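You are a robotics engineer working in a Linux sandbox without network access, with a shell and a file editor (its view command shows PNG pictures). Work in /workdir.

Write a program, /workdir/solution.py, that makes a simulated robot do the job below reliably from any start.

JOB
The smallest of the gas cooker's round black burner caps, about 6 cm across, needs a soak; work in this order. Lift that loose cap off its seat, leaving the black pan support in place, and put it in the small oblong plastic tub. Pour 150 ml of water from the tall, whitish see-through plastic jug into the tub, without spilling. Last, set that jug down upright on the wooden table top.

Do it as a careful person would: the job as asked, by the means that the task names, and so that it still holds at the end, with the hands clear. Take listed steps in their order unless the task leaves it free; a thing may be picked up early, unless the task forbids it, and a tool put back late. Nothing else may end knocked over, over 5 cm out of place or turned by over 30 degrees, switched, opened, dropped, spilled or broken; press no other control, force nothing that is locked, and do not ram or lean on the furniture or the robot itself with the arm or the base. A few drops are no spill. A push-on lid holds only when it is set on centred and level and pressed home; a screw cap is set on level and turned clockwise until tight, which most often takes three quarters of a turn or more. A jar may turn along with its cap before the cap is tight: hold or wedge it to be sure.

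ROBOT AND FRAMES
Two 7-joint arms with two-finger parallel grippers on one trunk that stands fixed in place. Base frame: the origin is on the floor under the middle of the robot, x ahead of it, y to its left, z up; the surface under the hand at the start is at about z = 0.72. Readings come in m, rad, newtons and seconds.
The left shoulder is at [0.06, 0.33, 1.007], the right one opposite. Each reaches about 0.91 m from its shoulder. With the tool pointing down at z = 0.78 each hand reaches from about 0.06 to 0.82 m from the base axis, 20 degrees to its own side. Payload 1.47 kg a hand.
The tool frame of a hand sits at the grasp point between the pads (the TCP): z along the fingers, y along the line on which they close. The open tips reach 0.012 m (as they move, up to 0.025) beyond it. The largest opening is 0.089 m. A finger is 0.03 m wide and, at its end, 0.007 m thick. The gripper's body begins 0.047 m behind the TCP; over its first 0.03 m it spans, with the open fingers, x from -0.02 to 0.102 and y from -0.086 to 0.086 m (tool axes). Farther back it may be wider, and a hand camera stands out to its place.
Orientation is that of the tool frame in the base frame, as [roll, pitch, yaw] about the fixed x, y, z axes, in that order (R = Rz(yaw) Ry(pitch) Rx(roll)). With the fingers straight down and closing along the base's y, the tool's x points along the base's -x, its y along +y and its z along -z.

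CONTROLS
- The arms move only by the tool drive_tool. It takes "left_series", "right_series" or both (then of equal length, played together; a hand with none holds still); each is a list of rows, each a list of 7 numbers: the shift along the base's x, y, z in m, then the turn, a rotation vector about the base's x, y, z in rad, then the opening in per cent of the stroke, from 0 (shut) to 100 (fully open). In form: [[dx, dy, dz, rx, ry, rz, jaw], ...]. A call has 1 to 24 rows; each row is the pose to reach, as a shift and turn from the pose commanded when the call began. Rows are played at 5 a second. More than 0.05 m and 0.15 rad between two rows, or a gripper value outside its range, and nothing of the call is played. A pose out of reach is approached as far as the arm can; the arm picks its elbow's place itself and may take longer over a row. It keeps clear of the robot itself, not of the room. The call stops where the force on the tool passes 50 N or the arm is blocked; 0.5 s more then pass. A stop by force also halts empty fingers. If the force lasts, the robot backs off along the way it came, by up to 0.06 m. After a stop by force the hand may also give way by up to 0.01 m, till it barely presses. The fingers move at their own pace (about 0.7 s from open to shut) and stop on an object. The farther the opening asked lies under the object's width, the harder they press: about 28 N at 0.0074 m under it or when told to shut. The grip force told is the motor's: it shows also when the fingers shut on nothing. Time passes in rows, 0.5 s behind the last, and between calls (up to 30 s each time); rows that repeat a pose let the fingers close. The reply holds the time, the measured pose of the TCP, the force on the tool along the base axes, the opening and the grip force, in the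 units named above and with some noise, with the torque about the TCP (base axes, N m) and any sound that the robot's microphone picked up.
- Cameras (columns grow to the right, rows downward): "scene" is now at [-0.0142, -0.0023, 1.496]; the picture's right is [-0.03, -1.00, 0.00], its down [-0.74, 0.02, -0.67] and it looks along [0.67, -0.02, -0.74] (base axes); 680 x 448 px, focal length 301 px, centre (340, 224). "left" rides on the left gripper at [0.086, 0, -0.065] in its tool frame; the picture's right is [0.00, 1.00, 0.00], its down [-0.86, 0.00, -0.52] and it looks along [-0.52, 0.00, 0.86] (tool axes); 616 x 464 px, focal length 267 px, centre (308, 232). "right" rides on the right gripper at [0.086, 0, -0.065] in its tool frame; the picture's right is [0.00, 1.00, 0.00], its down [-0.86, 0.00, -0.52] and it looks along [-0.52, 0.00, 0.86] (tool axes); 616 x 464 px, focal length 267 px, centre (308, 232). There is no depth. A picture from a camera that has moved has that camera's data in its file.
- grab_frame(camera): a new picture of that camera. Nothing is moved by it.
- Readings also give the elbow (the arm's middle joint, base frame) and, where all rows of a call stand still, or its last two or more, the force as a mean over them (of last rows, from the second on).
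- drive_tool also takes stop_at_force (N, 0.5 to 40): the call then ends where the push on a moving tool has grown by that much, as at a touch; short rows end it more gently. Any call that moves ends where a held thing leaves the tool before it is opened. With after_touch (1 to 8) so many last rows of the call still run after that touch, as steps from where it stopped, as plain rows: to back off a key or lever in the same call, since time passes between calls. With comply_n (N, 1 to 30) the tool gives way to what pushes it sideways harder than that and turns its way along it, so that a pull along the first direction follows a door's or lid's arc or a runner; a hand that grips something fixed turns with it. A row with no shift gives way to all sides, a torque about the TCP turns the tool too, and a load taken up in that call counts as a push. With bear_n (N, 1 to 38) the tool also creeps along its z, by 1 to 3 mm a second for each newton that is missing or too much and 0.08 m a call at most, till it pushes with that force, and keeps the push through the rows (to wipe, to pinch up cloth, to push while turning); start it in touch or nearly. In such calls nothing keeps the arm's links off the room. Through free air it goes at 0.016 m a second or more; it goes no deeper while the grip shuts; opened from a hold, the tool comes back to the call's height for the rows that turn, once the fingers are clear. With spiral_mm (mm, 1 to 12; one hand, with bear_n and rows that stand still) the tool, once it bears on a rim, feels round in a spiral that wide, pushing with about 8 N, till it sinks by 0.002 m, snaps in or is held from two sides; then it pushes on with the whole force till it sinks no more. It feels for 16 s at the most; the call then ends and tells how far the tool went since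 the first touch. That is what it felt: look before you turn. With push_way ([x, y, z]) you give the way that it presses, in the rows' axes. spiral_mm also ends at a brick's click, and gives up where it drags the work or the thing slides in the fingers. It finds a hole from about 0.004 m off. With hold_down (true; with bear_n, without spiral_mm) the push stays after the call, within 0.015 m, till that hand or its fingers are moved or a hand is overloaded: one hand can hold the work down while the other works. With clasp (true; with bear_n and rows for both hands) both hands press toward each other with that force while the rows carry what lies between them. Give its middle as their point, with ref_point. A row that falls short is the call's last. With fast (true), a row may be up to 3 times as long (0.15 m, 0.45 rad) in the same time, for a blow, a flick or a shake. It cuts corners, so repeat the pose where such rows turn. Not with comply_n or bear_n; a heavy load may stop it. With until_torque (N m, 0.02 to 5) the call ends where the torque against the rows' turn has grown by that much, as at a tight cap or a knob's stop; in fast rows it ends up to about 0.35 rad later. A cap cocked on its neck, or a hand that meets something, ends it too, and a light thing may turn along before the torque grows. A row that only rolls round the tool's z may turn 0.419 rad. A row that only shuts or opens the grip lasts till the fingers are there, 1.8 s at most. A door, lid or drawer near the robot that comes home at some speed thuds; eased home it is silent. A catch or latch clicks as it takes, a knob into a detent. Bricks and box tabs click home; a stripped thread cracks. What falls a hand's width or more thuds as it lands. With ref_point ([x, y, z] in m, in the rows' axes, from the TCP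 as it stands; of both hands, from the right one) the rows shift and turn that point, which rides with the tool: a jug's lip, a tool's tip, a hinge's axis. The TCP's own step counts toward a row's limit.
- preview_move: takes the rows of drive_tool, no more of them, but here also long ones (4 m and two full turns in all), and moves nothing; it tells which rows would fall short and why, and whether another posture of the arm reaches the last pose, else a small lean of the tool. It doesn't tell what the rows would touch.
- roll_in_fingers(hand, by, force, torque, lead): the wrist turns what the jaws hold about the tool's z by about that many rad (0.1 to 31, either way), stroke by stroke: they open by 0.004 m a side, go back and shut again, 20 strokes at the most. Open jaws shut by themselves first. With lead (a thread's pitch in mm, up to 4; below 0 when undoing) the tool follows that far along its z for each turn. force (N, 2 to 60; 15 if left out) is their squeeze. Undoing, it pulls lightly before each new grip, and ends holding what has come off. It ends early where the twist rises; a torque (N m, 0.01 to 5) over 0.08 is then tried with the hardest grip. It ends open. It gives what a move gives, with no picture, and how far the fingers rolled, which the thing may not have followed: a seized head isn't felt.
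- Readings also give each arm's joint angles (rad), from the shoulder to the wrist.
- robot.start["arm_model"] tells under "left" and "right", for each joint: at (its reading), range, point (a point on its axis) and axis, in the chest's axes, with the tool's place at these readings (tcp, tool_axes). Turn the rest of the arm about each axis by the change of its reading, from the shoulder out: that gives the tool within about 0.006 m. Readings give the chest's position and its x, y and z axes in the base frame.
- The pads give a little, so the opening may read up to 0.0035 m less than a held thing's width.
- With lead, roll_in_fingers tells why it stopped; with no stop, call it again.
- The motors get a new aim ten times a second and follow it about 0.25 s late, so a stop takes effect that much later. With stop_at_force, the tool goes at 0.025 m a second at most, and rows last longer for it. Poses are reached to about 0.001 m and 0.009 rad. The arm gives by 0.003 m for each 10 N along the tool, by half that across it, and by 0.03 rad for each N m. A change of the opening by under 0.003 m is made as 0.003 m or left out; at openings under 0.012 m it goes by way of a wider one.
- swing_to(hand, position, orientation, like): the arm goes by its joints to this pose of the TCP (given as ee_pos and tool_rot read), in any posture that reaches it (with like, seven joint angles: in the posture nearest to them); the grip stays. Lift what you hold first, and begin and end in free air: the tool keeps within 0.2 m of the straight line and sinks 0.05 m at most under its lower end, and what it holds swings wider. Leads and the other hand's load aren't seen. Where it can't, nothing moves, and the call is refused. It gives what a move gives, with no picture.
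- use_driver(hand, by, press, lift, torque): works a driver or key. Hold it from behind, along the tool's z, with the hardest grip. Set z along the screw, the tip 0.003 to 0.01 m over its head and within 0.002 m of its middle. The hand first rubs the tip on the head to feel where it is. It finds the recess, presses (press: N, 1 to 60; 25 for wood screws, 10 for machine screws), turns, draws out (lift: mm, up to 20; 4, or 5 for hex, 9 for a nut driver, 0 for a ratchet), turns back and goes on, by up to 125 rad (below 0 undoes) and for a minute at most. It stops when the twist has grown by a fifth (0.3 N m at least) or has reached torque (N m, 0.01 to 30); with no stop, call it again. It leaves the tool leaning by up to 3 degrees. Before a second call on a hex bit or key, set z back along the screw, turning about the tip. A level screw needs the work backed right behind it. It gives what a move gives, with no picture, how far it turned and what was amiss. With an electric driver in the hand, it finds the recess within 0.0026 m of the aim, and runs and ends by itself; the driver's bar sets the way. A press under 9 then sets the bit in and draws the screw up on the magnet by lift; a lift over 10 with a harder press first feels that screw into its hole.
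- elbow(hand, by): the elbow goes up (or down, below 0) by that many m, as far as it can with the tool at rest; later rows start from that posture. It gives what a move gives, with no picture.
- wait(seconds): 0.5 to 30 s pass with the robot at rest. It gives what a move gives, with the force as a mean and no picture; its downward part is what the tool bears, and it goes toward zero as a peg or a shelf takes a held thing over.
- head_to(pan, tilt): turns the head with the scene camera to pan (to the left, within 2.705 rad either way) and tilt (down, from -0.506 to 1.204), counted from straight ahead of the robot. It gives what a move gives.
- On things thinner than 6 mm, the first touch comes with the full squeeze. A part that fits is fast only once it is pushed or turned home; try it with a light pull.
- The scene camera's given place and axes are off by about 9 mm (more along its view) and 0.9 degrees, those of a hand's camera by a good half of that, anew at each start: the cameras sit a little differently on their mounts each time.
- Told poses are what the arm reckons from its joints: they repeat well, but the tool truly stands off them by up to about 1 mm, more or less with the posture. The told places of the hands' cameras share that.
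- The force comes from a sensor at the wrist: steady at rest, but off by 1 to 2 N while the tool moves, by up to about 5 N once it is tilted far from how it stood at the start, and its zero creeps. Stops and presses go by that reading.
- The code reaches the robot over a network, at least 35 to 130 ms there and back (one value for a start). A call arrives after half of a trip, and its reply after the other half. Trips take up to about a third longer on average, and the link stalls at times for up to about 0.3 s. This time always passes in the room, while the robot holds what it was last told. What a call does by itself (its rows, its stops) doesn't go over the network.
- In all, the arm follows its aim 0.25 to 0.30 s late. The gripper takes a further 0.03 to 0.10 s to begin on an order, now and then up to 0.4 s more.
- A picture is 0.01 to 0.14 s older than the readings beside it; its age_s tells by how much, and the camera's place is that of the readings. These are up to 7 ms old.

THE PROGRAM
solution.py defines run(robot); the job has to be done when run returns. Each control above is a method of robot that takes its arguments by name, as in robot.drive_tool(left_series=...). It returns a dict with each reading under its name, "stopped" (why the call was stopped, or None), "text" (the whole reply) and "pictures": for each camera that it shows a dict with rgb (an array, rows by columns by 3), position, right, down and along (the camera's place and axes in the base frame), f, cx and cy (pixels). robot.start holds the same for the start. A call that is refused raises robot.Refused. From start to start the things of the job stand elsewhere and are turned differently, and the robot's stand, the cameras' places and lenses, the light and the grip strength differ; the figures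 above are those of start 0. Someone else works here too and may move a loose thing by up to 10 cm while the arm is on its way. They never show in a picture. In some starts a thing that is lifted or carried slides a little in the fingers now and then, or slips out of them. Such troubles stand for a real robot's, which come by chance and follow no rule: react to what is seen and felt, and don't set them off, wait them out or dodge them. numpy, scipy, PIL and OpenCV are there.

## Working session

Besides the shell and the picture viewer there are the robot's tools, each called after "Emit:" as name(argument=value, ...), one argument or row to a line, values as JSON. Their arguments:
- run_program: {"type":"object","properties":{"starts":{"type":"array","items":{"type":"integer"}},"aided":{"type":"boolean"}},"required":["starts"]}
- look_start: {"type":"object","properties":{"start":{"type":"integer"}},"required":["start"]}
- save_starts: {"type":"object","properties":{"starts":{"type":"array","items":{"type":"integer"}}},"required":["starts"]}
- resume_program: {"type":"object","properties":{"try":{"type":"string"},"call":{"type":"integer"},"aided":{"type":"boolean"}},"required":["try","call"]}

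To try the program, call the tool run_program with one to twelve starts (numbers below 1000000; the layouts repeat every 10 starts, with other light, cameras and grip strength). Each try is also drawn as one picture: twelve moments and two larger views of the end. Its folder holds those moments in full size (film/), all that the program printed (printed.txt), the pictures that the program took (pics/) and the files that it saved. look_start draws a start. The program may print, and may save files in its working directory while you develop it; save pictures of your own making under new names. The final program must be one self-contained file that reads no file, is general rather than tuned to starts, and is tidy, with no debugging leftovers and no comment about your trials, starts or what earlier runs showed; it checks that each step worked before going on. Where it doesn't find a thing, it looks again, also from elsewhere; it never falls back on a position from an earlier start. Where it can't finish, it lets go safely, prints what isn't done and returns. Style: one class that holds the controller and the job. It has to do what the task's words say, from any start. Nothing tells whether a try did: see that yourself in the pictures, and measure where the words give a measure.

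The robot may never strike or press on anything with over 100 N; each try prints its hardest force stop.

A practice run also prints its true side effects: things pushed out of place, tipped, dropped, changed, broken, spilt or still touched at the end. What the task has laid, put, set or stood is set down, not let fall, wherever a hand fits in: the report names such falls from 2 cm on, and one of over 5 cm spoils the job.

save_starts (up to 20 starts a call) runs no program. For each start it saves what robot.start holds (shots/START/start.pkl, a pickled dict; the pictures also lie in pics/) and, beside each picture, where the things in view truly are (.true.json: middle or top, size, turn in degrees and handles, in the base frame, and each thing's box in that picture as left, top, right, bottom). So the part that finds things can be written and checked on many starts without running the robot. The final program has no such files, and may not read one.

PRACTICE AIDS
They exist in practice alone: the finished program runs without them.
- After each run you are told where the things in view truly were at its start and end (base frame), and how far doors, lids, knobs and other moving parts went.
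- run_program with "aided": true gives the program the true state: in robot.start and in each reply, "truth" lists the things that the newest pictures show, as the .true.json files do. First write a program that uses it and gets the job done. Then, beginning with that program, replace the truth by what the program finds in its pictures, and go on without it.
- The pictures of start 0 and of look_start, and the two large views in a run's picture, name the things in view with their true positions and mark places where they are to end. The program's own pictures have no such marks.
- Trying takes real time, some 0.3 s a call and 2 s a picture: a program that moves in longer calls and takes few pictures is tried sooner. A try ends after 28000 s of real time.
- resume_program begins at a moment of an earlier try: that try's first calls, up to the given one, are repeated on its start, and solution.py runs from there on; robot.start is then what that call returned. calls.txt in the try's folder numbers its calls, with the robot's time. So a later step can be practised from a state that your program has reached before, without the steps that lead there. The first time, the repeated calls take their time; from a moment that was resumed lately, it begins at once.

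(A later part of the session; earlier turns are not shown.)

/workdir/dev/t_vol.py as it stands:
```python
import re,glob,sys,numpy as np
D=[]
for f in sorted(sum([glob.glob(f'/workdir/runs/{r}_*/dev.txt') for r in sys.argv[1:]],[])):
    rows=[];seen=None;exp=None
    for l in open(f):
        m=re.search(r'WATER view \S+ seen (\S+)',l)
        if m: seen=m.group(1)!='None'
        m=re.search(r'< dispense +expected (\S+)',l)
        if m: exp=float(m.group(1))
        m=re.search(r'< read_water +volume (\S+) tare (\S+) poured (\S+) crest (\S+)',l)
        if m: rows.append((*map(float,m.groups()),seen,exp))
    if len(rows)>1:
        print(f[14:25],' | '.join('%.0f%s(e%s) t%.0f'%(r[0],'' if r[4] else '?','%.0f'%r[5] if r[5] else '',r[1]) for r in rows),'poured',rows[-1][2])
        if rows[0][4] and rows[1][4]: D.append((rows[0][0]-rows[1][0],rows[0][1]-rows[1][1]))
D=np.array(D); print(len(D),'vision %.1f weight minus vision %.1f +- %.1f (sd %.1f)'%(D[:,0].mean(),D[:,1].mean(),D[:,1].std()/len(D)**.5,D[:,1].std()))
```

```bash
cd /workdir; sed -n 860,1300p dev/core.py
```

```text
        """Fits the cap in a hand camera's view. Once dropped, it may lie aslant or stand on its edge."""
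        if self.on_table() and apart(self.cap, self.tub) > 0.06:
            paint(view, view["clear"], moved(self.tub, TUB["parts"][0]), 0)
        elif not self.on_table() and self.burner is not None:
            for bar in SUPPORT["parts"]:
                paint(view, view["clear"], moved(self.burner, bar), 0)
        heights = [self.floor_height()] if self.on_table() else [HOB, SEAT, SEAT + 0.012]
        flat = [at_height(self.cap, z) for z in heights]
        cases = [(flat, 0.01, 0), (flat, 0.15, 0.04)]
        for bases, tilt in ((flat[:2], 0.4), (flat[:1], 0.9), (flat[:1], np.pi / 2)):
            lying = [upright(CAP_RADIUS * np.sin(tilt) * UP, yaw, tilt) for yaw in ALL_ROUND[::2]]
            cases.append(([base @ m for base in bases for m in lying], 0.2, 0.04 + 0.1 * np.sin(tilt)))
        best, merit = None, 0.45
        blue_black = view["clear"] * (view["red"] < np.minimum(0.95 * view["blue"], 140))
        for guesses, slant, handicap in cases:
            found = sorted((search(view, CAP, [m], [reach, reach, 0], 0.005) for m in guesses), key=lambda r: -r[1])
            for near, _ in found[:5]:
                cap, share = fit(view, CAP, near, np.array([0.01] * 3 + [slant, slant, 1e-4]), reach=10)
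                face = sample(blue_black, project(view, moved(cap, ring(0.018, 0.005)))[None]).mean()
                score = share * min(0.3 + face, 1) - handicap
                if score > merit and (self.on_table() or self.burner is None or apart(cap, self.burner) < 0.16):
                    best, merit = cap, score
        if best is None:
            raise RuntimeError("the hand camera does not show the cap")
        self.cap = pose(moved(best, 0.0055 * UP) - 0.0055 * UP)

    def hover(self, hand):
        """Holds the open fingers over the cap, with the jug out of the way there and on the way out."""
        grasp = self.grasp_pose(hand)
        self.clear_jug_from(hand, [self.tool(hand), grasp] + self.way_out(hand, grasp) * self.seated(), 0.012)
        self.roll_toward(hand, grasp)
        self.jaw[hand] = ROUND_CAP if self.on_table() or self.seated() else CLOSE_TO_CAP
        around = TABLE + (0.075 if self.grip_yaw(hand) is None else 0.03) if self.on_table() else PRONG_TOP
        self.move(hand, at_height(grasp, 0.036 + max(self.cap_top(), around)))

    def roomier_place(self):
        """Where, a short slide away, the fingers have more room round the cap."""
        place = self.cap[:3, 3]
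        if self.cap_over_tub():
            return self.tub[:3, 3]
        if self.on_table():
            return max(place + grid([0.05, 0.05, 0], 0.005), key=lambda p: min(
                self.room(p[None]) - 0.03, self.beyond_tub(p), 0.08) - 0.1 * np.linalg.norm(p - place))
        if apart(self.cap, self.burner) < 0.028:
            return self.burner[:3, 3]
        return moved(self.burner, toward_roomy_gap(*moved(np.linalg.inv(self.burner), place)[:2]))

    def tips_fit(self, at):
        """Whether the shut fingers can stand at a pose beside the things that surround the cap."""
        if self.on_table():
            return min(self.room(at[None, :3, 3]), abs(self.beyond_tub(at[:3, 3]))) > 0.024
        return np.linalg.norm(self.bars_from(at), axis=1).min() > BAR_RADIUS + 0.018

    def slide_cap(self, hand):
        """Slides the cap toward a roomier place with the shut fingertips on it; if it sticks, another way."""
        place, yaw = self.cap[:3, 3], self.sliding_yaw(hand)
        shift = (self.roomier_place() - place) * [1, 1, 0]
        in_vain = sum(np.linalg.norm(place - earlier) < 0.006 for earlier in self.slid_from)
        self.slid_from.append(place)
        if in_vain:
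            shift = turn((np.arctan2(shift[1], shift[0]) + 2.4 * in_vain) * UP) @ [0.03, 0, 0]
        axes = max((self.from_above(hand, p, yaw)[:3, :3] for p in (place, place + shift)), key=lambda m: m[2, 2])

        def share(offset):
            free = [self.tips_fit(pose(place + offset + k * shift, axes)) for k in np.linspace(0, 1, 21)]
            return (np.cumprod(free).sum() - 1) / 20

        offsets = [d + 0.011 * UP for d in grid([0.027, 0.027, 0], 0.003) if np.linalg.norm(d) < 0.028]
        offset = max(offsets, key=lambda d: np.linalg.norm(shift) * share(d) - 0.4 * np.linalg.norm(d[:2]))
        if share(offset) <= 0:
            raise RuntimeError("the fingertips do not get at the cap")
        shift *= share(offset)
        top = pose(place + offset, axes) @ pose([0, 0, -0.012 - finger_advance(0)])
        above = at_height(top, self.tool(hand)[2, 3])
        self.clear_jug_from(hand, [above, pose(shift) @ above], 0.012)
        self.grip(hand, SHUT)
        self.move(hand, above, step=0.015)
        touched = self.feel(hand, raised(top, -0.02), step=0.004, force=2.0)
        if touched and self.tool(hand)[2, 3] < self.cap_top() + 0.04:
            self.play(hand, self.path(hand, [pose(shift) @ self.tool(hand)], 0.003, 0.1), bear_n=4.0)
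            self.cap = at_height(pose(place + shift), self.floor_height())
        self.move(hand, at_height(self.tool(hand), above[2, 3]), step=0.015)

    def close_on_cap(self, hand):
        """Lowers the fingers past the cap's rim, as far as what it lies on lets them, shuts them and lifts."""
        grasp = self.grasp_pose(hand)
        advance = finger_advance(2 * CAP_RADIUS) - finger_advance(self.opening(hand))
        grasp = grasp @ pose([0, 0, 0.006 + CAP_RADIUS * abs(grasp[2, 1]) - 0.012 - finger_advance(2 * CAP_RADIUS)])
        self.move(hand, at_height(grasp, 0.025 + (TABLE + 0.035 if self.on_table() else PRONG_TOP)))
        if self.feel(hand, grasp if self.seated() else at_height(grasp, self.floor_height() + 0.008), step=0.003):
            if self.tool(hand)[2, 3] > grasp[2, 3] + 0.008:
                self.move(hand, raised(grasp, 0.08), step=0.015)
                raise RuntimeError("the fingers met something beside the cap")
            self.move(hand, raised(self.tool(hand), advance))
        self.grip(hand, SHUT)
        self.cap_hand, self.slid_from = hand, []
        if not self.holds_cap() or self.feel(hand, raised(self.tool(hand), 0.016), step=0.005, force=12.0):
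            self.cap_hand = None
            self.grip(hand, CLOSE_TO_CAP)
            raise RuntimeError("the cap did not come up with the fingers")
        lifted = at_height(self.tool(hand), self.carry_height(self.on_table()))
        self.move(hand, lifted, step=0.009)
        if not self.on_table():
            self.move(hand, *self.way_out(hand, lifted), step=0.03)

    def way_out(self, hand, start):
        """The way off the cooker, with the hand's flat side to the jug, and down toward the table."""
        x, y, _ = self.burner[:3, 3]
        lane, high = max(start[1, 3], y + 0.004), self.carry_height(False)
        places = [(start[0, 3], lane, high), (x - 0.2, lane, high), (x - 0.28, lane - 0.035, self.carry_height(True))]
        return [self.from_above(hand, place, -np.pi / 2) for place in places]

    def carry_height(self, over_table):
        """The height of the tool that carries the cap just clear of the tub, or of the pan support."""
        return 0.031 + (TABLE + TUB_HEIGHT if over_table else PRONG_TOP)

    def roomy_yaw(self, hand, place, yaws, penalties=0.0):
        """Of the yaws within the wrist's range, the one that keeps the lowered hand clearest of things."""
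        yaws = np.asarray(yaws, float)
        rooms = [min(0.07, self.room(moved(upright(place[:3, 3], yaw), HAND_OUTLINE))) for yaw in yaws]
        strain = np.abs(wrap(yaws - self.bearing(hand, place) - (0.15 if hand == "right" else -0.15)))
        return float(yaws[np.argmax(np.array(rooms) - penalties - 0.002 * strain - (strain > 2.85))])

    def deliver_cap(self):
        """Lays the held cap in the tub, or on the table for the other hand if the tub is out of reach."""
        hand = self.cap_hand
        for _ in range(4):
            if self.stretch(hand, self.tub) > REACH_DOWN:
                self.put_cap_down()
                return
            askew = np.tile(np.radians(np.arange(-25, 26, 5)), 2)
            yaws = yaw_of(self.tub) + askew + np.repeat([0, np.pi], len(askew) // 2)
            yaw = self.roomy_yaw(hand, self.tub, yaws, 0.03 * np.abs(askew))
            self.bring_cap(self.from_above(hand, self.tub[:3, 3], yaw))
            if self.check_tub_below():
                self.lay_cap(self.from_above(hand, self.tub[:3, 3] + 0.002 * UP, yaw))
                return
        raise RuntimeError("the tub keeps moving")

    def check_tub_below(self):
        """Whether the tub is still under the held cap. Where it is hidden, the hand backs off to look."""
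        for _ in range(2):
            with suppress(RuntimeError):
                return self.find_tub()
            self.move(self.cap_hand, pose([-0.05, 0, 0.08]) @ self.tool(self.cap_hand), step=0.03)
        return self.find_tub()

    def put_cap_down(self):
        """Lays a held cap on a bare part of the table, between the hands."""
        hand = self.cap_hand
        if hand and self.holds_cap():
            spot = self.bare_spot([0.37, 0.15], 0.09)
            floor = self.from_above(hand, spot, self.roomy_yaw(hand, pose(spot), ALL_ROUND))
            self.bring_cap(floor)
            self.lay_cap(floor)

    def bring_cap(self, floor):
        """Carries the cap low over the table to above a place, turning it where the hand has room."""
        hand, height = self.cap_hand, self.carry_height(True)
        start = at_height(self.tool(hand), height)
        if self.burner is not None:
            start[0, 3] = min(start[0, 3], self.burner[0, 3] - 0.25)
        self.follow_jug()
        self.clear_jug_from(hand, [start, pose(start[:3, 3], floor[:3, :3]), floor])
        self.move(hand, start, step=0.02)
        self.roll_toward(hand, floor)
        self.move(hand, at_height(floor, height), step=0.03)

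    def lay_cap(self, floor):
        """Lowers the cap until it is felt to touch, and lets go."""
        hand = self.cap_hand
        resting = floor @ pose([0, 0, -0.012 - finger_advance(2 * CAP_RADIUS)])
        self.move(hand, at_height(resting, self.tool(hand)[2, 3]), raised(resting, TUB_HEIGHT + 0.007), step=0.02)
        touched = self.feel(hand, raised(resting, 0.026), step=0.005, force=3.0)
        if touched or not self.feel(hand, raised(resting, -0.012)) or not self.holds_cap():
            self.move(hand, at_height(floor, self.carry_height(True)), step=0.02)
            raise RuntimeError("the cap did not come to rest where it should")
        self.grip(hand, CLOSE_TO_CAP)
        self.cap, self.cap_hand = pose(floor[:3, 3]), None
        self.move(hand, raised(self.tool(hand), 0.06), step=0.015)

    # ----------------------------------------------------------------------------------- the jug

    def held_jug(self):
        return self.tool("left") @ self.jug_in_hand

    def holding(self, jug):
        """The tool pose that puts the held jug in a pose."""
        return jug @ np.linalg.inv(self.jug_in_hand)

    def pinches_handle(self):
        return abs(self.opening("left") - HANDLE_WIDTH) < 0.003

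    def check_jug(self):
        """A handle that has slid past the pads may still hang on a finger, so the weight decides."""
        if self.jug_in_hand is not None and not self.pinches_handle() and self.load() < self.unladen + EMPTY_JUG / 2:
            self.jug_in_hand = None
            raise RuntimeError("the jug has left the hand")

    def grip_is_sound(self):
        """Whether the handle, when it was last seen, was still well within the pads."""
        return self.pinches_handle() and np.linalg.norm(moved(self.jug_in_hand, HANDLE_GRIP[:3, 3])) < 0.013

    def refine_jug(self, guess, reach, yaws):
        """The standing jug's pose as the left camera shows it. The handle counts as much as the whole."""
        view = self.look("left")
        body, _ = search(view, JUG_BODY, [guess], [reach, reach, 0], 0.008)
        turned = [upright(body[:3, 3], yaw_of(guess) + yaw) for yaw in yaws]
        near, _ = max((search(view, JUG, [m], [0.012, 0.012, 0.004], 0.004) for m in turned),
                      key=lambda r: r[1] + contrast(view, JUG_HANDLE, r[0])[0])
        jug, share = fit(view, JUG, near, np.array([0.005, 0.005, 0.003, 0.002, 0.002, 0.1]), reach=12)
        if share < 0.5:
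            raise RuntimeError("the hand camera does not show the jug")
        return upright(jug[:3, 3], yaw_of(jug))

    def take_jug(self):
        """Grips the upright part of the handle from the side, just under its bend, and lifts the jug.

        A jug that has slid in the fingers is first stood back where it came from, and taken anew.
        """
        if self.jug_in_hand is not None:
            self.watch_jug()
            if self.grip_is_sound():
                return
            self.put_jug_back()
        self.park("left")
        self.follow_jug()
        self.move("left", self.jug @ pose([0.02, 0.22, 0.06]) @ HANDLE_GRIP)
        jug = self.refine_jug(self.jug, 0.12, np.radians(np.arange(-60, 61, 7.5)))
        for gap in (0.13, 0.06):
            for _ in range(3):
                self.jaw["left"] = OPEN if gap > 0.1 else ROUND_HANDLE
                self.move("left", jug @ pose([0, gap, 0]) @ HANDLE_GRIP, step=0.025)
                before, jug = jug, self.refine_jug(jug, 0.016, np.radians([-6, -3, 0, 3, 6]))
                if apart(jug, before) < 0.005:
                    break
        self.jug = jug
        self.move("left", jug @ pose([0, 0.045, 0]) @ HANDLE_GRIP, step=0.01)
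        self.unladen = self.load()
        if self.feel("left", jug @ HANDLE_GRIP, step=0.004, force=3.0):
            raise RuntimeError("the fingers met something beside the handle")
        self.grip("left", SHUT)
        if not self.pinches_handle():
            self.grip("left", ROUND_HANDLE)
            raise RuntimeError("the fingers did not close on the handle")
        self.jug_in_hand = np.linalg.inv(HANDLE_GRIP)
        self.move("left", raised(self.tool("left"), 0.01), raised(self.tool("left"), 0.04), step=0.008)
        if self.volume is None:
            self.volume = self.expected = self.see_water(self.load() - self.unladen - EMPTY_JUG)
        else:
            self.watch_jug()

    def watch_jug(self):
        """Measures how the jug sits in the fingers now, and gives the view that shows it."""
        self.check_jug()
        view = self.look("left")
        spread, pivot = np.array([0.002, 0.003, 0.004, 0.04, 0.025, 0.04]), HANDLE_GRIP[:3, 3]
        jug, share = fit(view, JUG, self.held_jug(), spread, pivot, reach=16)
        if share < 0.7:
            slides = [pose([0, y, 0]) @ pose(pivot, turn([roll, 0, 0])) @ pose(-pivot) @ pose(axes=turn([0, 0, spin]))
                      for y in (-0.008, 0, 0.008) for roll in (-0.12, 0, 0.12) for spin in (-0.2, -0.1, 0, 0.1)]
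            jug, share = best_fit(view, JUG, [jug] + [self.held_jug() @ m for m in slides], spread, pivot, reach=16)
        if share < 0.45:
            raise RuntimeError("the hand camera does not show how the jug is held")
        self.jug_in_hand = np.linalg.inv(self.tool("left")) @ jug
        return view

    def carry_jug(self, goal):
        """Takes the held jug to a pose, high enough to pass over the cooker and the tub."""
        jug = self.held_jug()
        targets = [goal]
        if apart(jug, goal) > 0.05:
            height = max(jug[2, 3], goal[2, 3], PRONG_TOP + 0.02)
            targets = [at_height(jug, height), at_height(goal, height), goal]
        self.move("left", *map(self.holding, targets), step=0.025, angle=0.07)
        self.check_jug()

    def right_jug(self):
        """Tips the held jug back where it is, high enough for its foot to swing over the tub."""
        jug, here = self.held_jug(), self.tool("left")
        if tilt_of(jug) > 2 * CARRY_TILT:
            high = at_height(here, max(here[2, 3], TABLE + TUB_HEIGHT + 0.23))
            level = self.holding(upright(jug[:3, 3], yaw_of(jug), CARRY_TILT))
            self.move("left", high, pose(high[:3, 3], level[:3, :3]), step=0.02, angle=0.09)

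    def headings(self, jug_at):
        """Headings for a held jug, of which jug_at gives the pose, those first that suit the arm best."""
        def strain(heading):
            wrist = jug_at(heading) @ HANDLE_GRIP @ pose([0, 0, -0.25])
            return abs(self.stretch("left", wrist) - 0.38)
        return sorted(np.radians(np.arange(-90, 21, 10)), key=strain)

    def stand_jug(self):
        """Stands the held jug on a bare part of the table."""
        self.check_jug()
        if self.jug_in_hand is None:
            return
        self.right_jug()
        for _ in range(3):
            spot = self.bare_spot([0.44, 0.12], 0.085)
            options = (upright(spot, heading) for heading in self.headings(lambda h: upright(spot, h)))
            goal = next((m for m in options if self.reaches("left", self.holding(raised(m, 0.14)), self.holding(m))),
                        None)
            if goal is None:
                raise RuntimeError("the arm does not reach a free place on the table")
            self.carry_jug(raised(goal, TUB_HEIGHT + 0.03))
            self.find_tub()
            if apart(self.tub, goal) > 0.175:
                break
        self.lower_jug(goal)

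    def put_jug_back(self):
        """Frees the left hand by standing the jug where it was taken from."""
        if self.jug_in_hand is not None:
            self.right_jug()
            self.carry_jug(raised(self.jug, 0.04))
            self.lower_jug(self.jug)
            self.park("left")

    def lower_jug(self, goal):
        """Lowers the jug until it is felt to stand, lets go and takes the hand away."""
        self.watch_jug()
        self.carry_jug(raised(goal, 0.014))
        if not self.feel("left", self.holding(raised(goal, -0.015)), step=0.0015, force=2.0):
            self.carry_jug(raised(goal, 0.08))
            raise RuntimeError("the jug did not come to rest")
        self.jug = upright(self.held_jug()[:3, 3], yaw_of(self.held_jug()))
        self.grip("left", ROUND_HANDLE)
        self.jug_in_hand = None
        free = self.jug @ pose([0, 0, -0.002]) @ HANDLE_GRIP
        self.move("left", free, free @ pose([0, 0, -0.07]), step=0.01)

    # --------------------------------------------------------------------------------- the water

    def pouring(self, heading, tilt):
        """The jug's pose with its lip over the tub, as low as it clears the rim and the table."""
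        lip = self.tub[:3, 3] - 0.012 * np.array([np.cos(heading), np.sin(heading), 0])
        jug = upright(lip, heading, tilt) @ pose(-JUG_LIP)
        x, y, z = moved(np.linalg.inv(self.tub) @ jug, JUG_SKIN).T
        over_tub = (np.abs(x) < 0.075) & (np.abs(y) < 0.103)
        return raised(jug, (np.where(over_tub, TUB_HEIGHT, 0.004) - z).max() + 0.013 + 0.02 * np.cos(tilt) ** 2)

    def tip_to(self, tilt, angle=0.09):
        """Tips the jug over the tub, keeping its heading and its lip's place."""
        now, heading = tilt_of(self.held_jug()), yaw_of(self.held_jug())
        tilts = np.linspace(now, tilt, int(abs(tilt - now) / angle) + 2)[1:]
        self.move("left", *(self.holding(self.pouring(heading, t)) for t in tilts), angle=0.14)
        self.check_jug()

    def face_tub(self):
        """Brings the jug to the tub, nearly upright, from a side where it has room to lie down."""
        headings = self.headings(lambda h: self.pouring(h, 0.7))
        rooms = {h: self.room(moved(self.pouring(h, 1.3), JUG["parts"][0])) for h in headings}
        for heading in sorted(headings, key=lambda h: rooms[h] < min(0.05, max(rooms[h] for h in headings[:4]))):
            way = [self.pouring(heading, tilt) for tilt in (CARRY_TILT, 0.8, 1.45)]
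            if self.reaches("left", *map(self.holding, [at_height(way[0], PRONG_TOP + 0.02)] + way)):
                self.carry_jug(way[0])
                return
        raise RuntimeError("the arm cannot tip the jug over the tub")

    def check_aim(self):
        self.watch_jug()
        if not self.grip_is_sound():
            raise RuntimeError("the handle has slid in the fingers")
        if not self.find_tub():
            raise RuntimeError("the tub was moved")

    def see_water(self, guess):
        """The water in the held jug by its line, sought near a guess. If the line does not show, the guess."""
        view = self.watch_jug()
        for count in range(2, 13):
            view["rgb"] += (self.look("left")["rgb"] - view["rgb"]) / count
            seen = water_in_view(view, self.held_jug(), guess - 90, guess + 90)
            if seen is not None:
                return seen
        return guess

    def read_water(self):
        """Measures what is left in the jug, setting out from what the flow law and the weight tell."""
        self.tip_to(READ_TILT)
        load = self.load()
        weighed = self.expected if self.tare is None else load - self.tare
        now = self.see_water(0.9 * self.expected + 0.1 * weighed)
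        if self.tipped:
            self.poured += self.volume - now
            self.crest_error += brim_tilt(self.expected) - brim_tilt(now)
        self.volume, self.expected, self.tare = now, now, load - now

    def pour(self):
        """Pours most of the amount, measures what went, and tops up until it is right."""
        self.take_jug()
        self.right_jug()
        self.find_tub()
        self.face_tub()
        self.check_aim()
        self.tare = None
        for _ in range(6):
            self.read_water()
            missing = WANTED - self.poured
            if missing < 4:
                return
            self.dispense(missing - 20 if missing > 50 else missing)
        raise RuntimeError("the water does not run as it should")

    def dispense(self, amount):
        """Tips the jug until, by the flow law, the amount has run out."""
        goal = self.volume - amount
        self.tip_to(brim_tilt(self.volume) + self.crest_error - np.radians(5))
        self.check_aim()
        aim, self.tipped = brim_tilt(goal - 10) + self.crest_error, True
        while self.expected > goal + 1 and aim < np.pi / 2:
            clock, tilt = self.state["clock"], tilt_of(self.held_jug())
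            excess, missing = self.expected - capacity(tilt - self.crest_error), self.expected - goal
            if excess < missing + 4:
                self.tip_to(aim, angle=0.012)
                aim += 0.003
            else:
                seconds = FLOW_TIME * np.log(excess / (excess - missing)) - 1.0
                if seconds < 0.5:
                    break
                self.call("wait", seconds=float(seconds))
            times = np.arange(clock, self.state["clock"], 0.05)
            for t in np.interp(times, [clock, self.state["clock"] - 0.5], [tilt, tilt_of(self.held_jug())]):
                self.expected -= max(self.expected - capacity(t - self.crest_error), 0) * 0.05 / FLOW_TIME

    # ----------------------------------------------------------------------------------- the end

    def finish(self):
        self.stand_jug()
        self.clear_view()
        for camera in ("left", "scene"):
            jug, share = fit(self.look(camera), JUG, self.jug, np.array([0.005] * 3 + [0.02] * 3))
            if share > 0.5 and jug[2, 2] > 0.99 and abs(jug[2, 3] - TABLE) < 0.015:
                return
        raise RuntimeError("the jug is not seen standing on the table")


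def run(robot):
    CapSoaker(robot).run()
```

```bash
cd /workdir; cat dev/build.sh; cat dev/tail.py; cat dev/x_drop.py; cat runs/023_start82/printed.txt; echo ----; cat runs/023_start84/printed.txt; python3 dev/t_vol.py 023
```

```text
#!/bin/bash
# build.sh [main-snippet]
cd /workdir; cat dev/core.py dev/tail.py $@ > solution.py; python3 -c "import ast;ast.parse(open('solution.py').read())" && echo built


# ======================================================================== DEV ONLY
import pickle as _pk, time as _time, traceback as _tb, functools as _ft
np.set_printoptions(precision=4, suppress=True, linewidth=200)
_LOG = dict(calls=[], views=[], events=[])
_ME = []
def _clk():
    return _ME[0].state["clock"] if _ME else 0.0
_TXT = []
def _p(*a):
    line = "[%6.1f] " % _clk() + " ".join(map(str, a)); _TXT.append(line)
    if any(w in line for w in ("STOPPED", "REFUSED", "END")): print(line[:150])
def _d(m):
    return "(%.4f %.4f %.4f y%.1f t%.1f)" % (*m[:3, 3], np.degrees(yaw_of(m)), np.degrees(tilt_of(m)))
_fit0, _search0, _wiv0 = fit, search, water_in_view
_QUIET = [0]; _SH = []
def fit(view, shape, guess, spread, *a, **k):
    r = _fit0(view, shape, guess, spread, *a, **k); _SH.append(r[1])
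    if not _QUIET[0]:
        _p("   fit", shape.get("name", "fingers"), [view.get("id")], _d(r[0]), "share %.2f" % r[1])
        _LOG["events"].append(("fit", shape.get("name", "fingers"), [view.get("id")], r, guess))
    return r
def search(view, shape, guesses, reach, step):
    r = _search0(view, shape, guesses, reach, step)
    if not _QUIET[0]:
        _p("   search", shape.get("name", "fingers"), _d(r[0]), "score %.2f" % r[1])
    return r
def water_in_view(view, jug, least, most):
    r = _wiv0(view, jug, least, most)
    _p("   WATER view", view.get("id"), "seen", r, "window %.0f..%.0f" % (least, most), "free", _wiv0(view, jug, 30, 1200))
    _LOG["events"].append(("water", view.get("id"), jug, r, least, most))
    return r

class _Proxy:
    def __init__(s, robot):
        if "_SNAP" in globals():
            if "left_ee_pos" not in robot.start: robot.start = robot.wait(seconds=0.5)
            robot.start["pictures"] = {h: robot.grab_frame(camera=h)["pictures"][h] for h in HANDS}
        s._r, s.start, s.Refused, s.n, s.truth = robot, robot.start, robot.Refused, 0, {}
        s.see(robot.start)
    def see(s, r):
        t = r.get("truth")
        if t:
            for th in (t["things"] if isinstance(t, dict) else t):
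                s.truth[th["name"]] = th
    def __getattr__(s, name):
        f = getattr(s._r, name)
        def g(**k):
            t0 = _time.time()
            s.n += 1
            try:
                r = f(**k)
            except s.Refused as e:
                _p("REFUSED", s.n, name, e); raise
            s.see(r)
            _LOG["calls"].append((s.n, name, k, {a: b for a, b in r.items() if a not in ("pictures", "truth")}, _time.time() - t0))
            if name == "preview_move":
                _p("PREVIEW", s.n, r["text"])
            elif r.get("stopped"):
                _p("touch" if "as was asked" in r["stopped"] else "STOPPED", s.n, name, r["stopped"][:34 if "as was asked" in r["stopped"] else 300], r.get("left_contact_force"), r.get("right_contact_force"))
            if name == "drive_tool" and ("sound" in r["text"].lower() or "thud" in r["text"].lower()):
                _p("SOUND", s.n, [l for l in r["text"].splitlines() if "sound" in l.lower() or "thud" in l.lower()])
            return r
        return g

class Dev(CapSoaker):
    def __init__(s, robot):
        s.jug_in_hand = s.tub = s.cap_hand = None; super().__init__(_Proxy(robot)); _ME.append(s)
    def calibrate(s, hand):
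        _QUIET[0] += 1
        try:
            super().calibrate(hand)
        finally:
            _QUIET[0] -= 1
        m = np.linalg.inv(s.told_mount[hand]) @ s.mount[hand]
        _p("   mount", hand, (m[:3, 3] * 1000).round(1), (turn_of(m[:3, :3]) * 1000).round(1), "share %.2f" % max(_SH[-7:]))
    def view(s, camera, picture):
        v = super().view(camera, picture); v["id"] = "%d_%s" % (s.robot.n, camera)
        _LOG["views"].append(dict(id=v["id"], camera=camera, pose=v["pose"], f=v["f"], centre=v["centre"], clock=_clk(),
            jpg=cv2.imencode(".png", np.ascontiguousarray(np.asarray(picture["rgb"], np.uint8)[..., ::-1]))[1],
            state={a: b for a, b in s.state.items() if a not in ("pictures", "truth")}, truth=dict(s.robot.truth),
            jug_in_hand=s.jug_in_hand, tub=s.tub, ref=dict(clear=v['clear'])))
        for old in _LOG['views'][:-4]: _pack(old)
        return v
    def sight(s, shape, *a):
        _QUIET[0] += 1
        try:
            r = super().sight(shape, *a)
        finally:
            _QUIET[0] -= 1
        _p("   sight", shape["name"], r[0]["id"], _d(r[1]))
        return r
    def feel(s, hand, target, **k):
        if hand == "left" and s.jug_in_hand is not None: s.laden = np.mean([s.load() for _ in range(2)])
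        return super().feel(hand, target, **k)
    def grip(s, hand, jaw):
        held = hand == "left" and s.jug_in_hand is not None and jaw == ROUND_HANDLE and hasattr(s, "laden")
        super().grip(hand, jaw)
        if held: _p("END set-down weight %.1f volume %.1f" % (s.laden - np.mean([s.load() for _ in range(2)]), s.volume))
    def tr(s):
        return " ".join("%s %s y%s t%s" % (n.split()[-1], np.round(t["centre"], 4), t.get("yaw"), t.get("tilt")) for n, t in s.robot.truth.items()
                        if n in ("small burner cap", "clear plastic tub", "plastic jug"))
    def joints(s):
        return "L%s R%s" % (np.round(s.state["left_joint angles"], 2), np.round(s.state["right_joint angles"], 2))

def _wrap(name):
    f = getattr(Dev, name)
    def g(s, *a, **k):
        _p(">", name, "call", s.robot.n, *[_d(x) if getattr(x, "shape", 0) == (4, 4) else x for x in a if not isinstance(x, (list, dict))])
        _LOG.setdefault("snaps", []).append((s.robot.n, name, _pk.dumps({a_: b_ for a_, b_ in s.__dict__.items() if a_ not in ("robot", "state", "troubles", "brightest", "room_map", "table_red") and not callable(b_)})))
        try:
            r = f(s, *a, **k)
        except Exception as e:
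            _p("!", name, repr(e), s.joints()); raise
        extra = ""
        if name == "read_water": extra = "volume %.1f tare %.1f poured %.1f crest %.2f" % (s.volume, s.tare, s.poured, np.degrees(s.crest_error))
        if name in ("refine_cap", "slide_cap", "close_on_cap"): extra = _d(s.cap) + " " + s.tr()[:48] + " tool %s" % s.tool("right")[:3, 3]
        if name == "dispense": extra = "expected %.1f" % s.expected
        if name == "take_jug": extra = "END volume %s opening %.4f" % (s.volume, s.opening("left"))
        if name == "watch_jug": extra = "in hand %s rpy %s open %.4f" % ((moved(s.jug_in_hand, HANDLE_GRIP[:3, 3]) * 1000).round(1), np.degrees(turn_of((HANDLE_GRIP @ s.jug_in_hand)[:3, :3])).round(1), s.opening("left"))
        if name in ("find_tub", "survey"): extra = _d(s.tub) + " " + s.tr()
        if name in ("park", "roll_toward", "carry_jug", "tip_to", "take_cap", "lay_cap", "stand_jug", "bring_cap"): extra = s.joints()
        _p("<", name, r if isinstance(r, (bool, float, np.bool_)) else "", extra)
        return r
    setattr(Dev, name, g)
for _n in ("survey park roll_toward approach_cap refine_cap slide_cap close_on_cap hover find_tub cap_in_tub clear_jug_from take_cap deliver_cap bring_cap lay_cap take_jug watch_jug "
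           "carry_jug put_jug_back lower_jug stand_jug tip_to face_tub read_water dispense finish put_cap_down feel cap_into_tub pour").split():
    if hasattr(Dev, _n): _wrap(_n)

def _pack(v):
    r = v.pop("ref", None)
    if r is not None:
        v["clear"] = cv2.imencode(".png", (r["clear"] * 255).astype(np.uint8))[1]

def _save():
    for v in _LOG["views"]: _pack(v)
    _LOG["room"] = _ME[0].room_map; _LOG["table_red"] = _ME[0].table_red; _LOG["mount"] = _ME[0].mount
    open("dev.txt", "w").write("\n".join(_TXT) + "\n")
    _pk.dump(_LOG, open("log.pkl", "wb"))

def run(robot):
    t0 = _time.time()
    me = Dev(robot)
    if "_SNAP" in globals():
        import base64, zlib
        me.__dict__.update(_pk.loads(zlib.decompress(base64.b64decode(_SNAP))))
    try:
        _main(me)
    except Exception:
        print(_tb.format_exc())
    finally:
        import resource
        _p("END real %.0f s cpu %.0f mem %d" % (_time.time() - t0, _time.process_time(), resource.getrusage(resource.RUSAGE_SELF).ru_maxrss / 1000))
        _save()

def _main(me):
    me.run()

def _main(me):
    """Practice of the recovery: the jaws are opened at awkward places, then the program picks the cap up again."""
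    rng = np.random.default_rng(int(abs(me.state["left_ee_pos"][0] * 1e4 + me.state["right_ee_pos"][1] * 3e4)) + int(me.brightest["left"].sum()) % 1000)
    me.attempt("survey", me.survey)
    def regain():
        if me.cap_hand and not me.holds_cap():
            me.cap_hand = None
        if me.cap_hand is None:
            me.clear_view(); me.find_tub()
            me.cap = me.sight_cap(); me.take_cap()
    kinds = list(rng.permutation(_KINDS))
    for cycle in range(_CYCLES):
        ok = me.attempt("regain", regain, tries=4)
        if not ok: _p("END cycle", cycle, ok, me.cap_hand)
        if not ok or cycle == _CYCLES - 1: break
        h, kind = me.cap_hand, kinds[cycle]
        if h == "left" or (me.stretch(h, me.tub) > REACH_DOWN and kind in ("tub", "rim")): kind = "rim" if h == "left" else "front"
        try:
            if kind in ("tub", "rim"):
                for _ in range(200):
                    p = moved(me.tub, [*rng.uniform([-0.11, -0.14], [0.11, 0.14]), 0])
                    b = me.beyond_tub(p)
                    yaw = me.roomy_yaw(h, pose(p), ALL_ROUND)
                    if (b < -0.025 if kind == "tub" else -0.025 < b < 0.045) and me.room(moved(upright(p, yaw), HAND_OUTLINE)) > 0 and me.stretch(h, pose(p)) < REACH_DOWN: break
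                me.bring_cap(me.from_above(h, p, yaw)); me.grip(h, OPEN)
            else:
                me.cap = pose(me.burner[:3, 3])
                start = at_height(me.grasp_pose(h), me.carry_height(False))
                way = me.way_out(h, start)
                me.move(h, at_height(me.tool(h), me.carry_height(False)), step=0.01)
                me.roll_toward(h, way[1])
                me.clear_jug_from(h, [me.tool(h), way[1], way[0], start], 0.012)
                if kind == "front":
                    me.move(h, way[1], pose([rng.uniform(0.02, 0.065), 0, 0]) @ way[1], step=0.03); me.grip(h, OPEN)
                elif kind == "seat":
                    me.move(h, way[1], way[0], pose([*rng.uniform(-0.02, 0.015, 2), 0]) @ start, step=0.03); me.grip(h, OPEN)
                else:
                    me.move(h, way[1], way[0], start, step=0.03)
                    poses = me.path(h, way, 0.03, 0.13)
                    rows = me.rows(h, me.tool(h), poses)
                    k = int(rng.integers(5, 13))
                    for r in rows[k:]: r[6] = 100.0
                    me.call("drive_tool", right_series=rows[:min(k + 4, 14)]); me.jaw[h] = OPEN
        except RuntimeError:
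            continue
        me.look("scene"); me.look(h)
        t = me.robot.truth["small burner cap"]
        _p("END dropped", kind, (np.array(t["centre"]) - me.burner[:3, 3]).round(3), "tub %.3f" % me.beyond_tub(np.array(t["centre"])), "tilt", t.get("tilt"))
_CYCLES = 4
_KINDS = ["tub", "rim", "front", "seat", "way"]
[  40.9] STOPPED 32 drive_tool stopped in row 10 (right hand): the held thing left the tool; the commanded pose is now the measured one [0.1, 0.7, -0.
Trouble in putting the cap in the tub: the right arm was stopped: stopped in row 10 (right hand): the held thing left the tool; the commanded pose is now the measured one
[  82.5] STOPPED 62 drive_tool stopped in row 1 (left hand): the held thing left the tool; the commanded pose is now the measured one [-0.2, 0.0, 0.1]
Trouble in putting the cap in the tub: the left arm was stopped: stopped in row 1 (left hand): the held thing left the tool; the commanded pose is now the measured one
[  89.7] REFUSED 66 swing_to it found no way there; nothing moved
Trouble in putting the cap in the tub: it found no way there; nothing moved
[ 168.4] < take_jug  END volume 415.8140853490613 opening 0.0156
[ 229.2] END set-down weight 421.5 volume 272.2
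Done: the cap soaks in 147 ml and the jug stands on the table.
[ 237.0] END real 600 s cpu 9 mem 168
----
[  54.1] < take_jug  END volume 387.8276796092163 opening 0.0156
[  63.0] STOPPED 53 drive_tool stopped in row 5 (right hand): the held thing left the tool; the commanded pose is now the measured one [0.3, -0.6, -5.
Trouble in putting the cap in the tub: the right wrist was stopped: stopped in row 5 (right hand): the held thing left the tool; the commanded pose is now the measured one
[ 120.7] < take_jug  END volume 387.8276796092163 opening 0.0156
[ 198.2] END set-down weight 387.4 volume 237.6
Done: the cap soaks in 155 ml and the jug stands on the table.
[ 206.2] END real 735 s cpu 8 mem 168
023_start74 376?(e) t31 | 376?(e) t24 | 246?(e247) t10 | 228?(e227) t14 poured 148.0
023_start79 406(e) t252 | 286(e277) t242 | 259(e258) t236 poured 147.8
023_start82 419(e) t220 | 289(e291) t228 | 272(e270) t210 poured 146.7
023_start83 344(e) t125 | 211(e218) t133 | 199(e195) t135 | 195(e196) t128 poured 149.3
023_start84 393(e) t200 | 262(e264) t217 | 256(e253) t202 | 250(e249) t209 | 238(e241) t213 poured 155.0
023_start86 419(e) t138 | 292(e290) t136 | 269(e271) t127 poured 150.1
023_start87 344(e) t229 | 222(e216) t222 | 198(e195) t224 poured 146.2
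023_start88 311(e) t272 | 173(e182) t273 | 163(e165) t253 poured 148.3
023_start90 328(e) t298 | 201(e199) t253 | 180(e181) t271 poured 148.3
023_start91 419(e) t126 | 296(e292) t121 | 272(e272) t119 poured 146.7
9 vision 128.0 weight minus vision 3.8 +- 5.5 (sd 16.4)
```

```bash
cd /workdir; cat dev/ev.sh; grep -n "swing" runs/023_start82/calls.txt | cut -c1-260; grep -n -i "refus" -B6 -A6 runs/023_start82/dev.txt | cut -c1-260 | head -60
```

```text
#!/bin/bash
# ev.sh run from to
awk -v a=$2 -v b=$3 '{t=$0; sub(/^\[ */,"",t); sub(/\].*/,"",t); if (t+0>=a && t+0<=b) print}' runs/$1/dev.txt | grep -E "dropped|STOPPED|touch|> feel|< refine_cap|< slide_cap|< close_on|^\[[ 0-9.]*\] ! (close|slide|hover|refine|approach)|< find_tub|sight cap" | sed -E 's/y-?0.0 t-?0.0//; s/ tub \[[0-9. ]*tool/ tool/; s/drive_tool stopped in//; s/L\[.*//' | cut -c1-175
4:4 9.5 s swing_to
8:8 17.9 s swing_to
35:35 49.8 s swing_to
68:68 95.3 s swing_to
107:107 149.6 s swing_to
174:174 237.0 s swing_to
456-[  83.1] ! deliver_cap RuntimeError('the left arm was stopped: stopped in row 1 (left hand): the held thing left the tool; the commanded pose is now the measured one') L[ 1.75  0.72 -1.05  2.02  0.82  0.9  -0.27] R[-0.31 -0.62  0.16  2.41  0.1   1.35  1.38
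457-[  83.1] ! cap_into_tub RuntimeError('the left arm was stopped: stopped in row 1 (left hand): the held thing left the tool; the commanded pose is now the measured one') L[ 1.75  0.72 -1.05  2.02  0.82  0.9  -0.27] R[-0.31 -0.62  0.16  2.41  0.1   1.35  1.3
458-[  83.1] > cap_into_tub call 62
459-[  83.1] > park call 62 right
460-[  83.1] < park  L[ 1.75  0.72 -1.05  2.02  0.82  0.9  -0.27] R[-0.31 -0.62  0.16  2.41  0.1   1.35  1.38]
461-[  83.1] > park call 62 left
462:[  89.7] REFUSED 66 swing_to it found no way there; nothing moved
463:[  89.7] ! park Refused('it found no way there; nothing moved') L[ 2.12  0.46 -2.69  2.23  0.21  1.33 -1.18] R[-0.31 -0.62  0.16  2.41  0.1   1.35  1.38]
464:[  89.7] ! cap_into_tub Refused('it found no way there; nothing moved') L[ 2.12  0.46 -2.69  2.23  0.21  1.33 -1.18] R[-0.31 -0.62  0.16  2.41  0.1   1.35  1.38]
465-[  89.7] > cap_into_tub call 66
466-[  89.7] > park call 66 right
467-[  89.7] < park  L[ 2.12  0.46 -2.69  2.23  0.21  1.33 -1.18] R[-0.31 -0.62  0.16  2.41  0.1   1.35  1.38]
468-[  89.7] > park call 66 left
469-[  95.3] < park  L[ 0.96 -1.14 -1.67  2.05  0.35  1.58 -1.7 ] R[-0.31 -0.62  0.16  2.41  0.1   1.35  1.38]
470-[  95.3] > find_tub call 69
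```

```bash
cd /workdir; sed -e 's/^_KINDS = .*/_KINDS = ["tub", "rim", "tub", "rim", "rim"]/' dev/x_drop.py > dev/x_drop2.py; tail -2 dev/x_drop2.py; dev/build.sh dev/x_drop2.py
```

```text
_CYCLES = 4
_KINDS = ["tub", "rim", "tub", "rim", "rim"]
built
```

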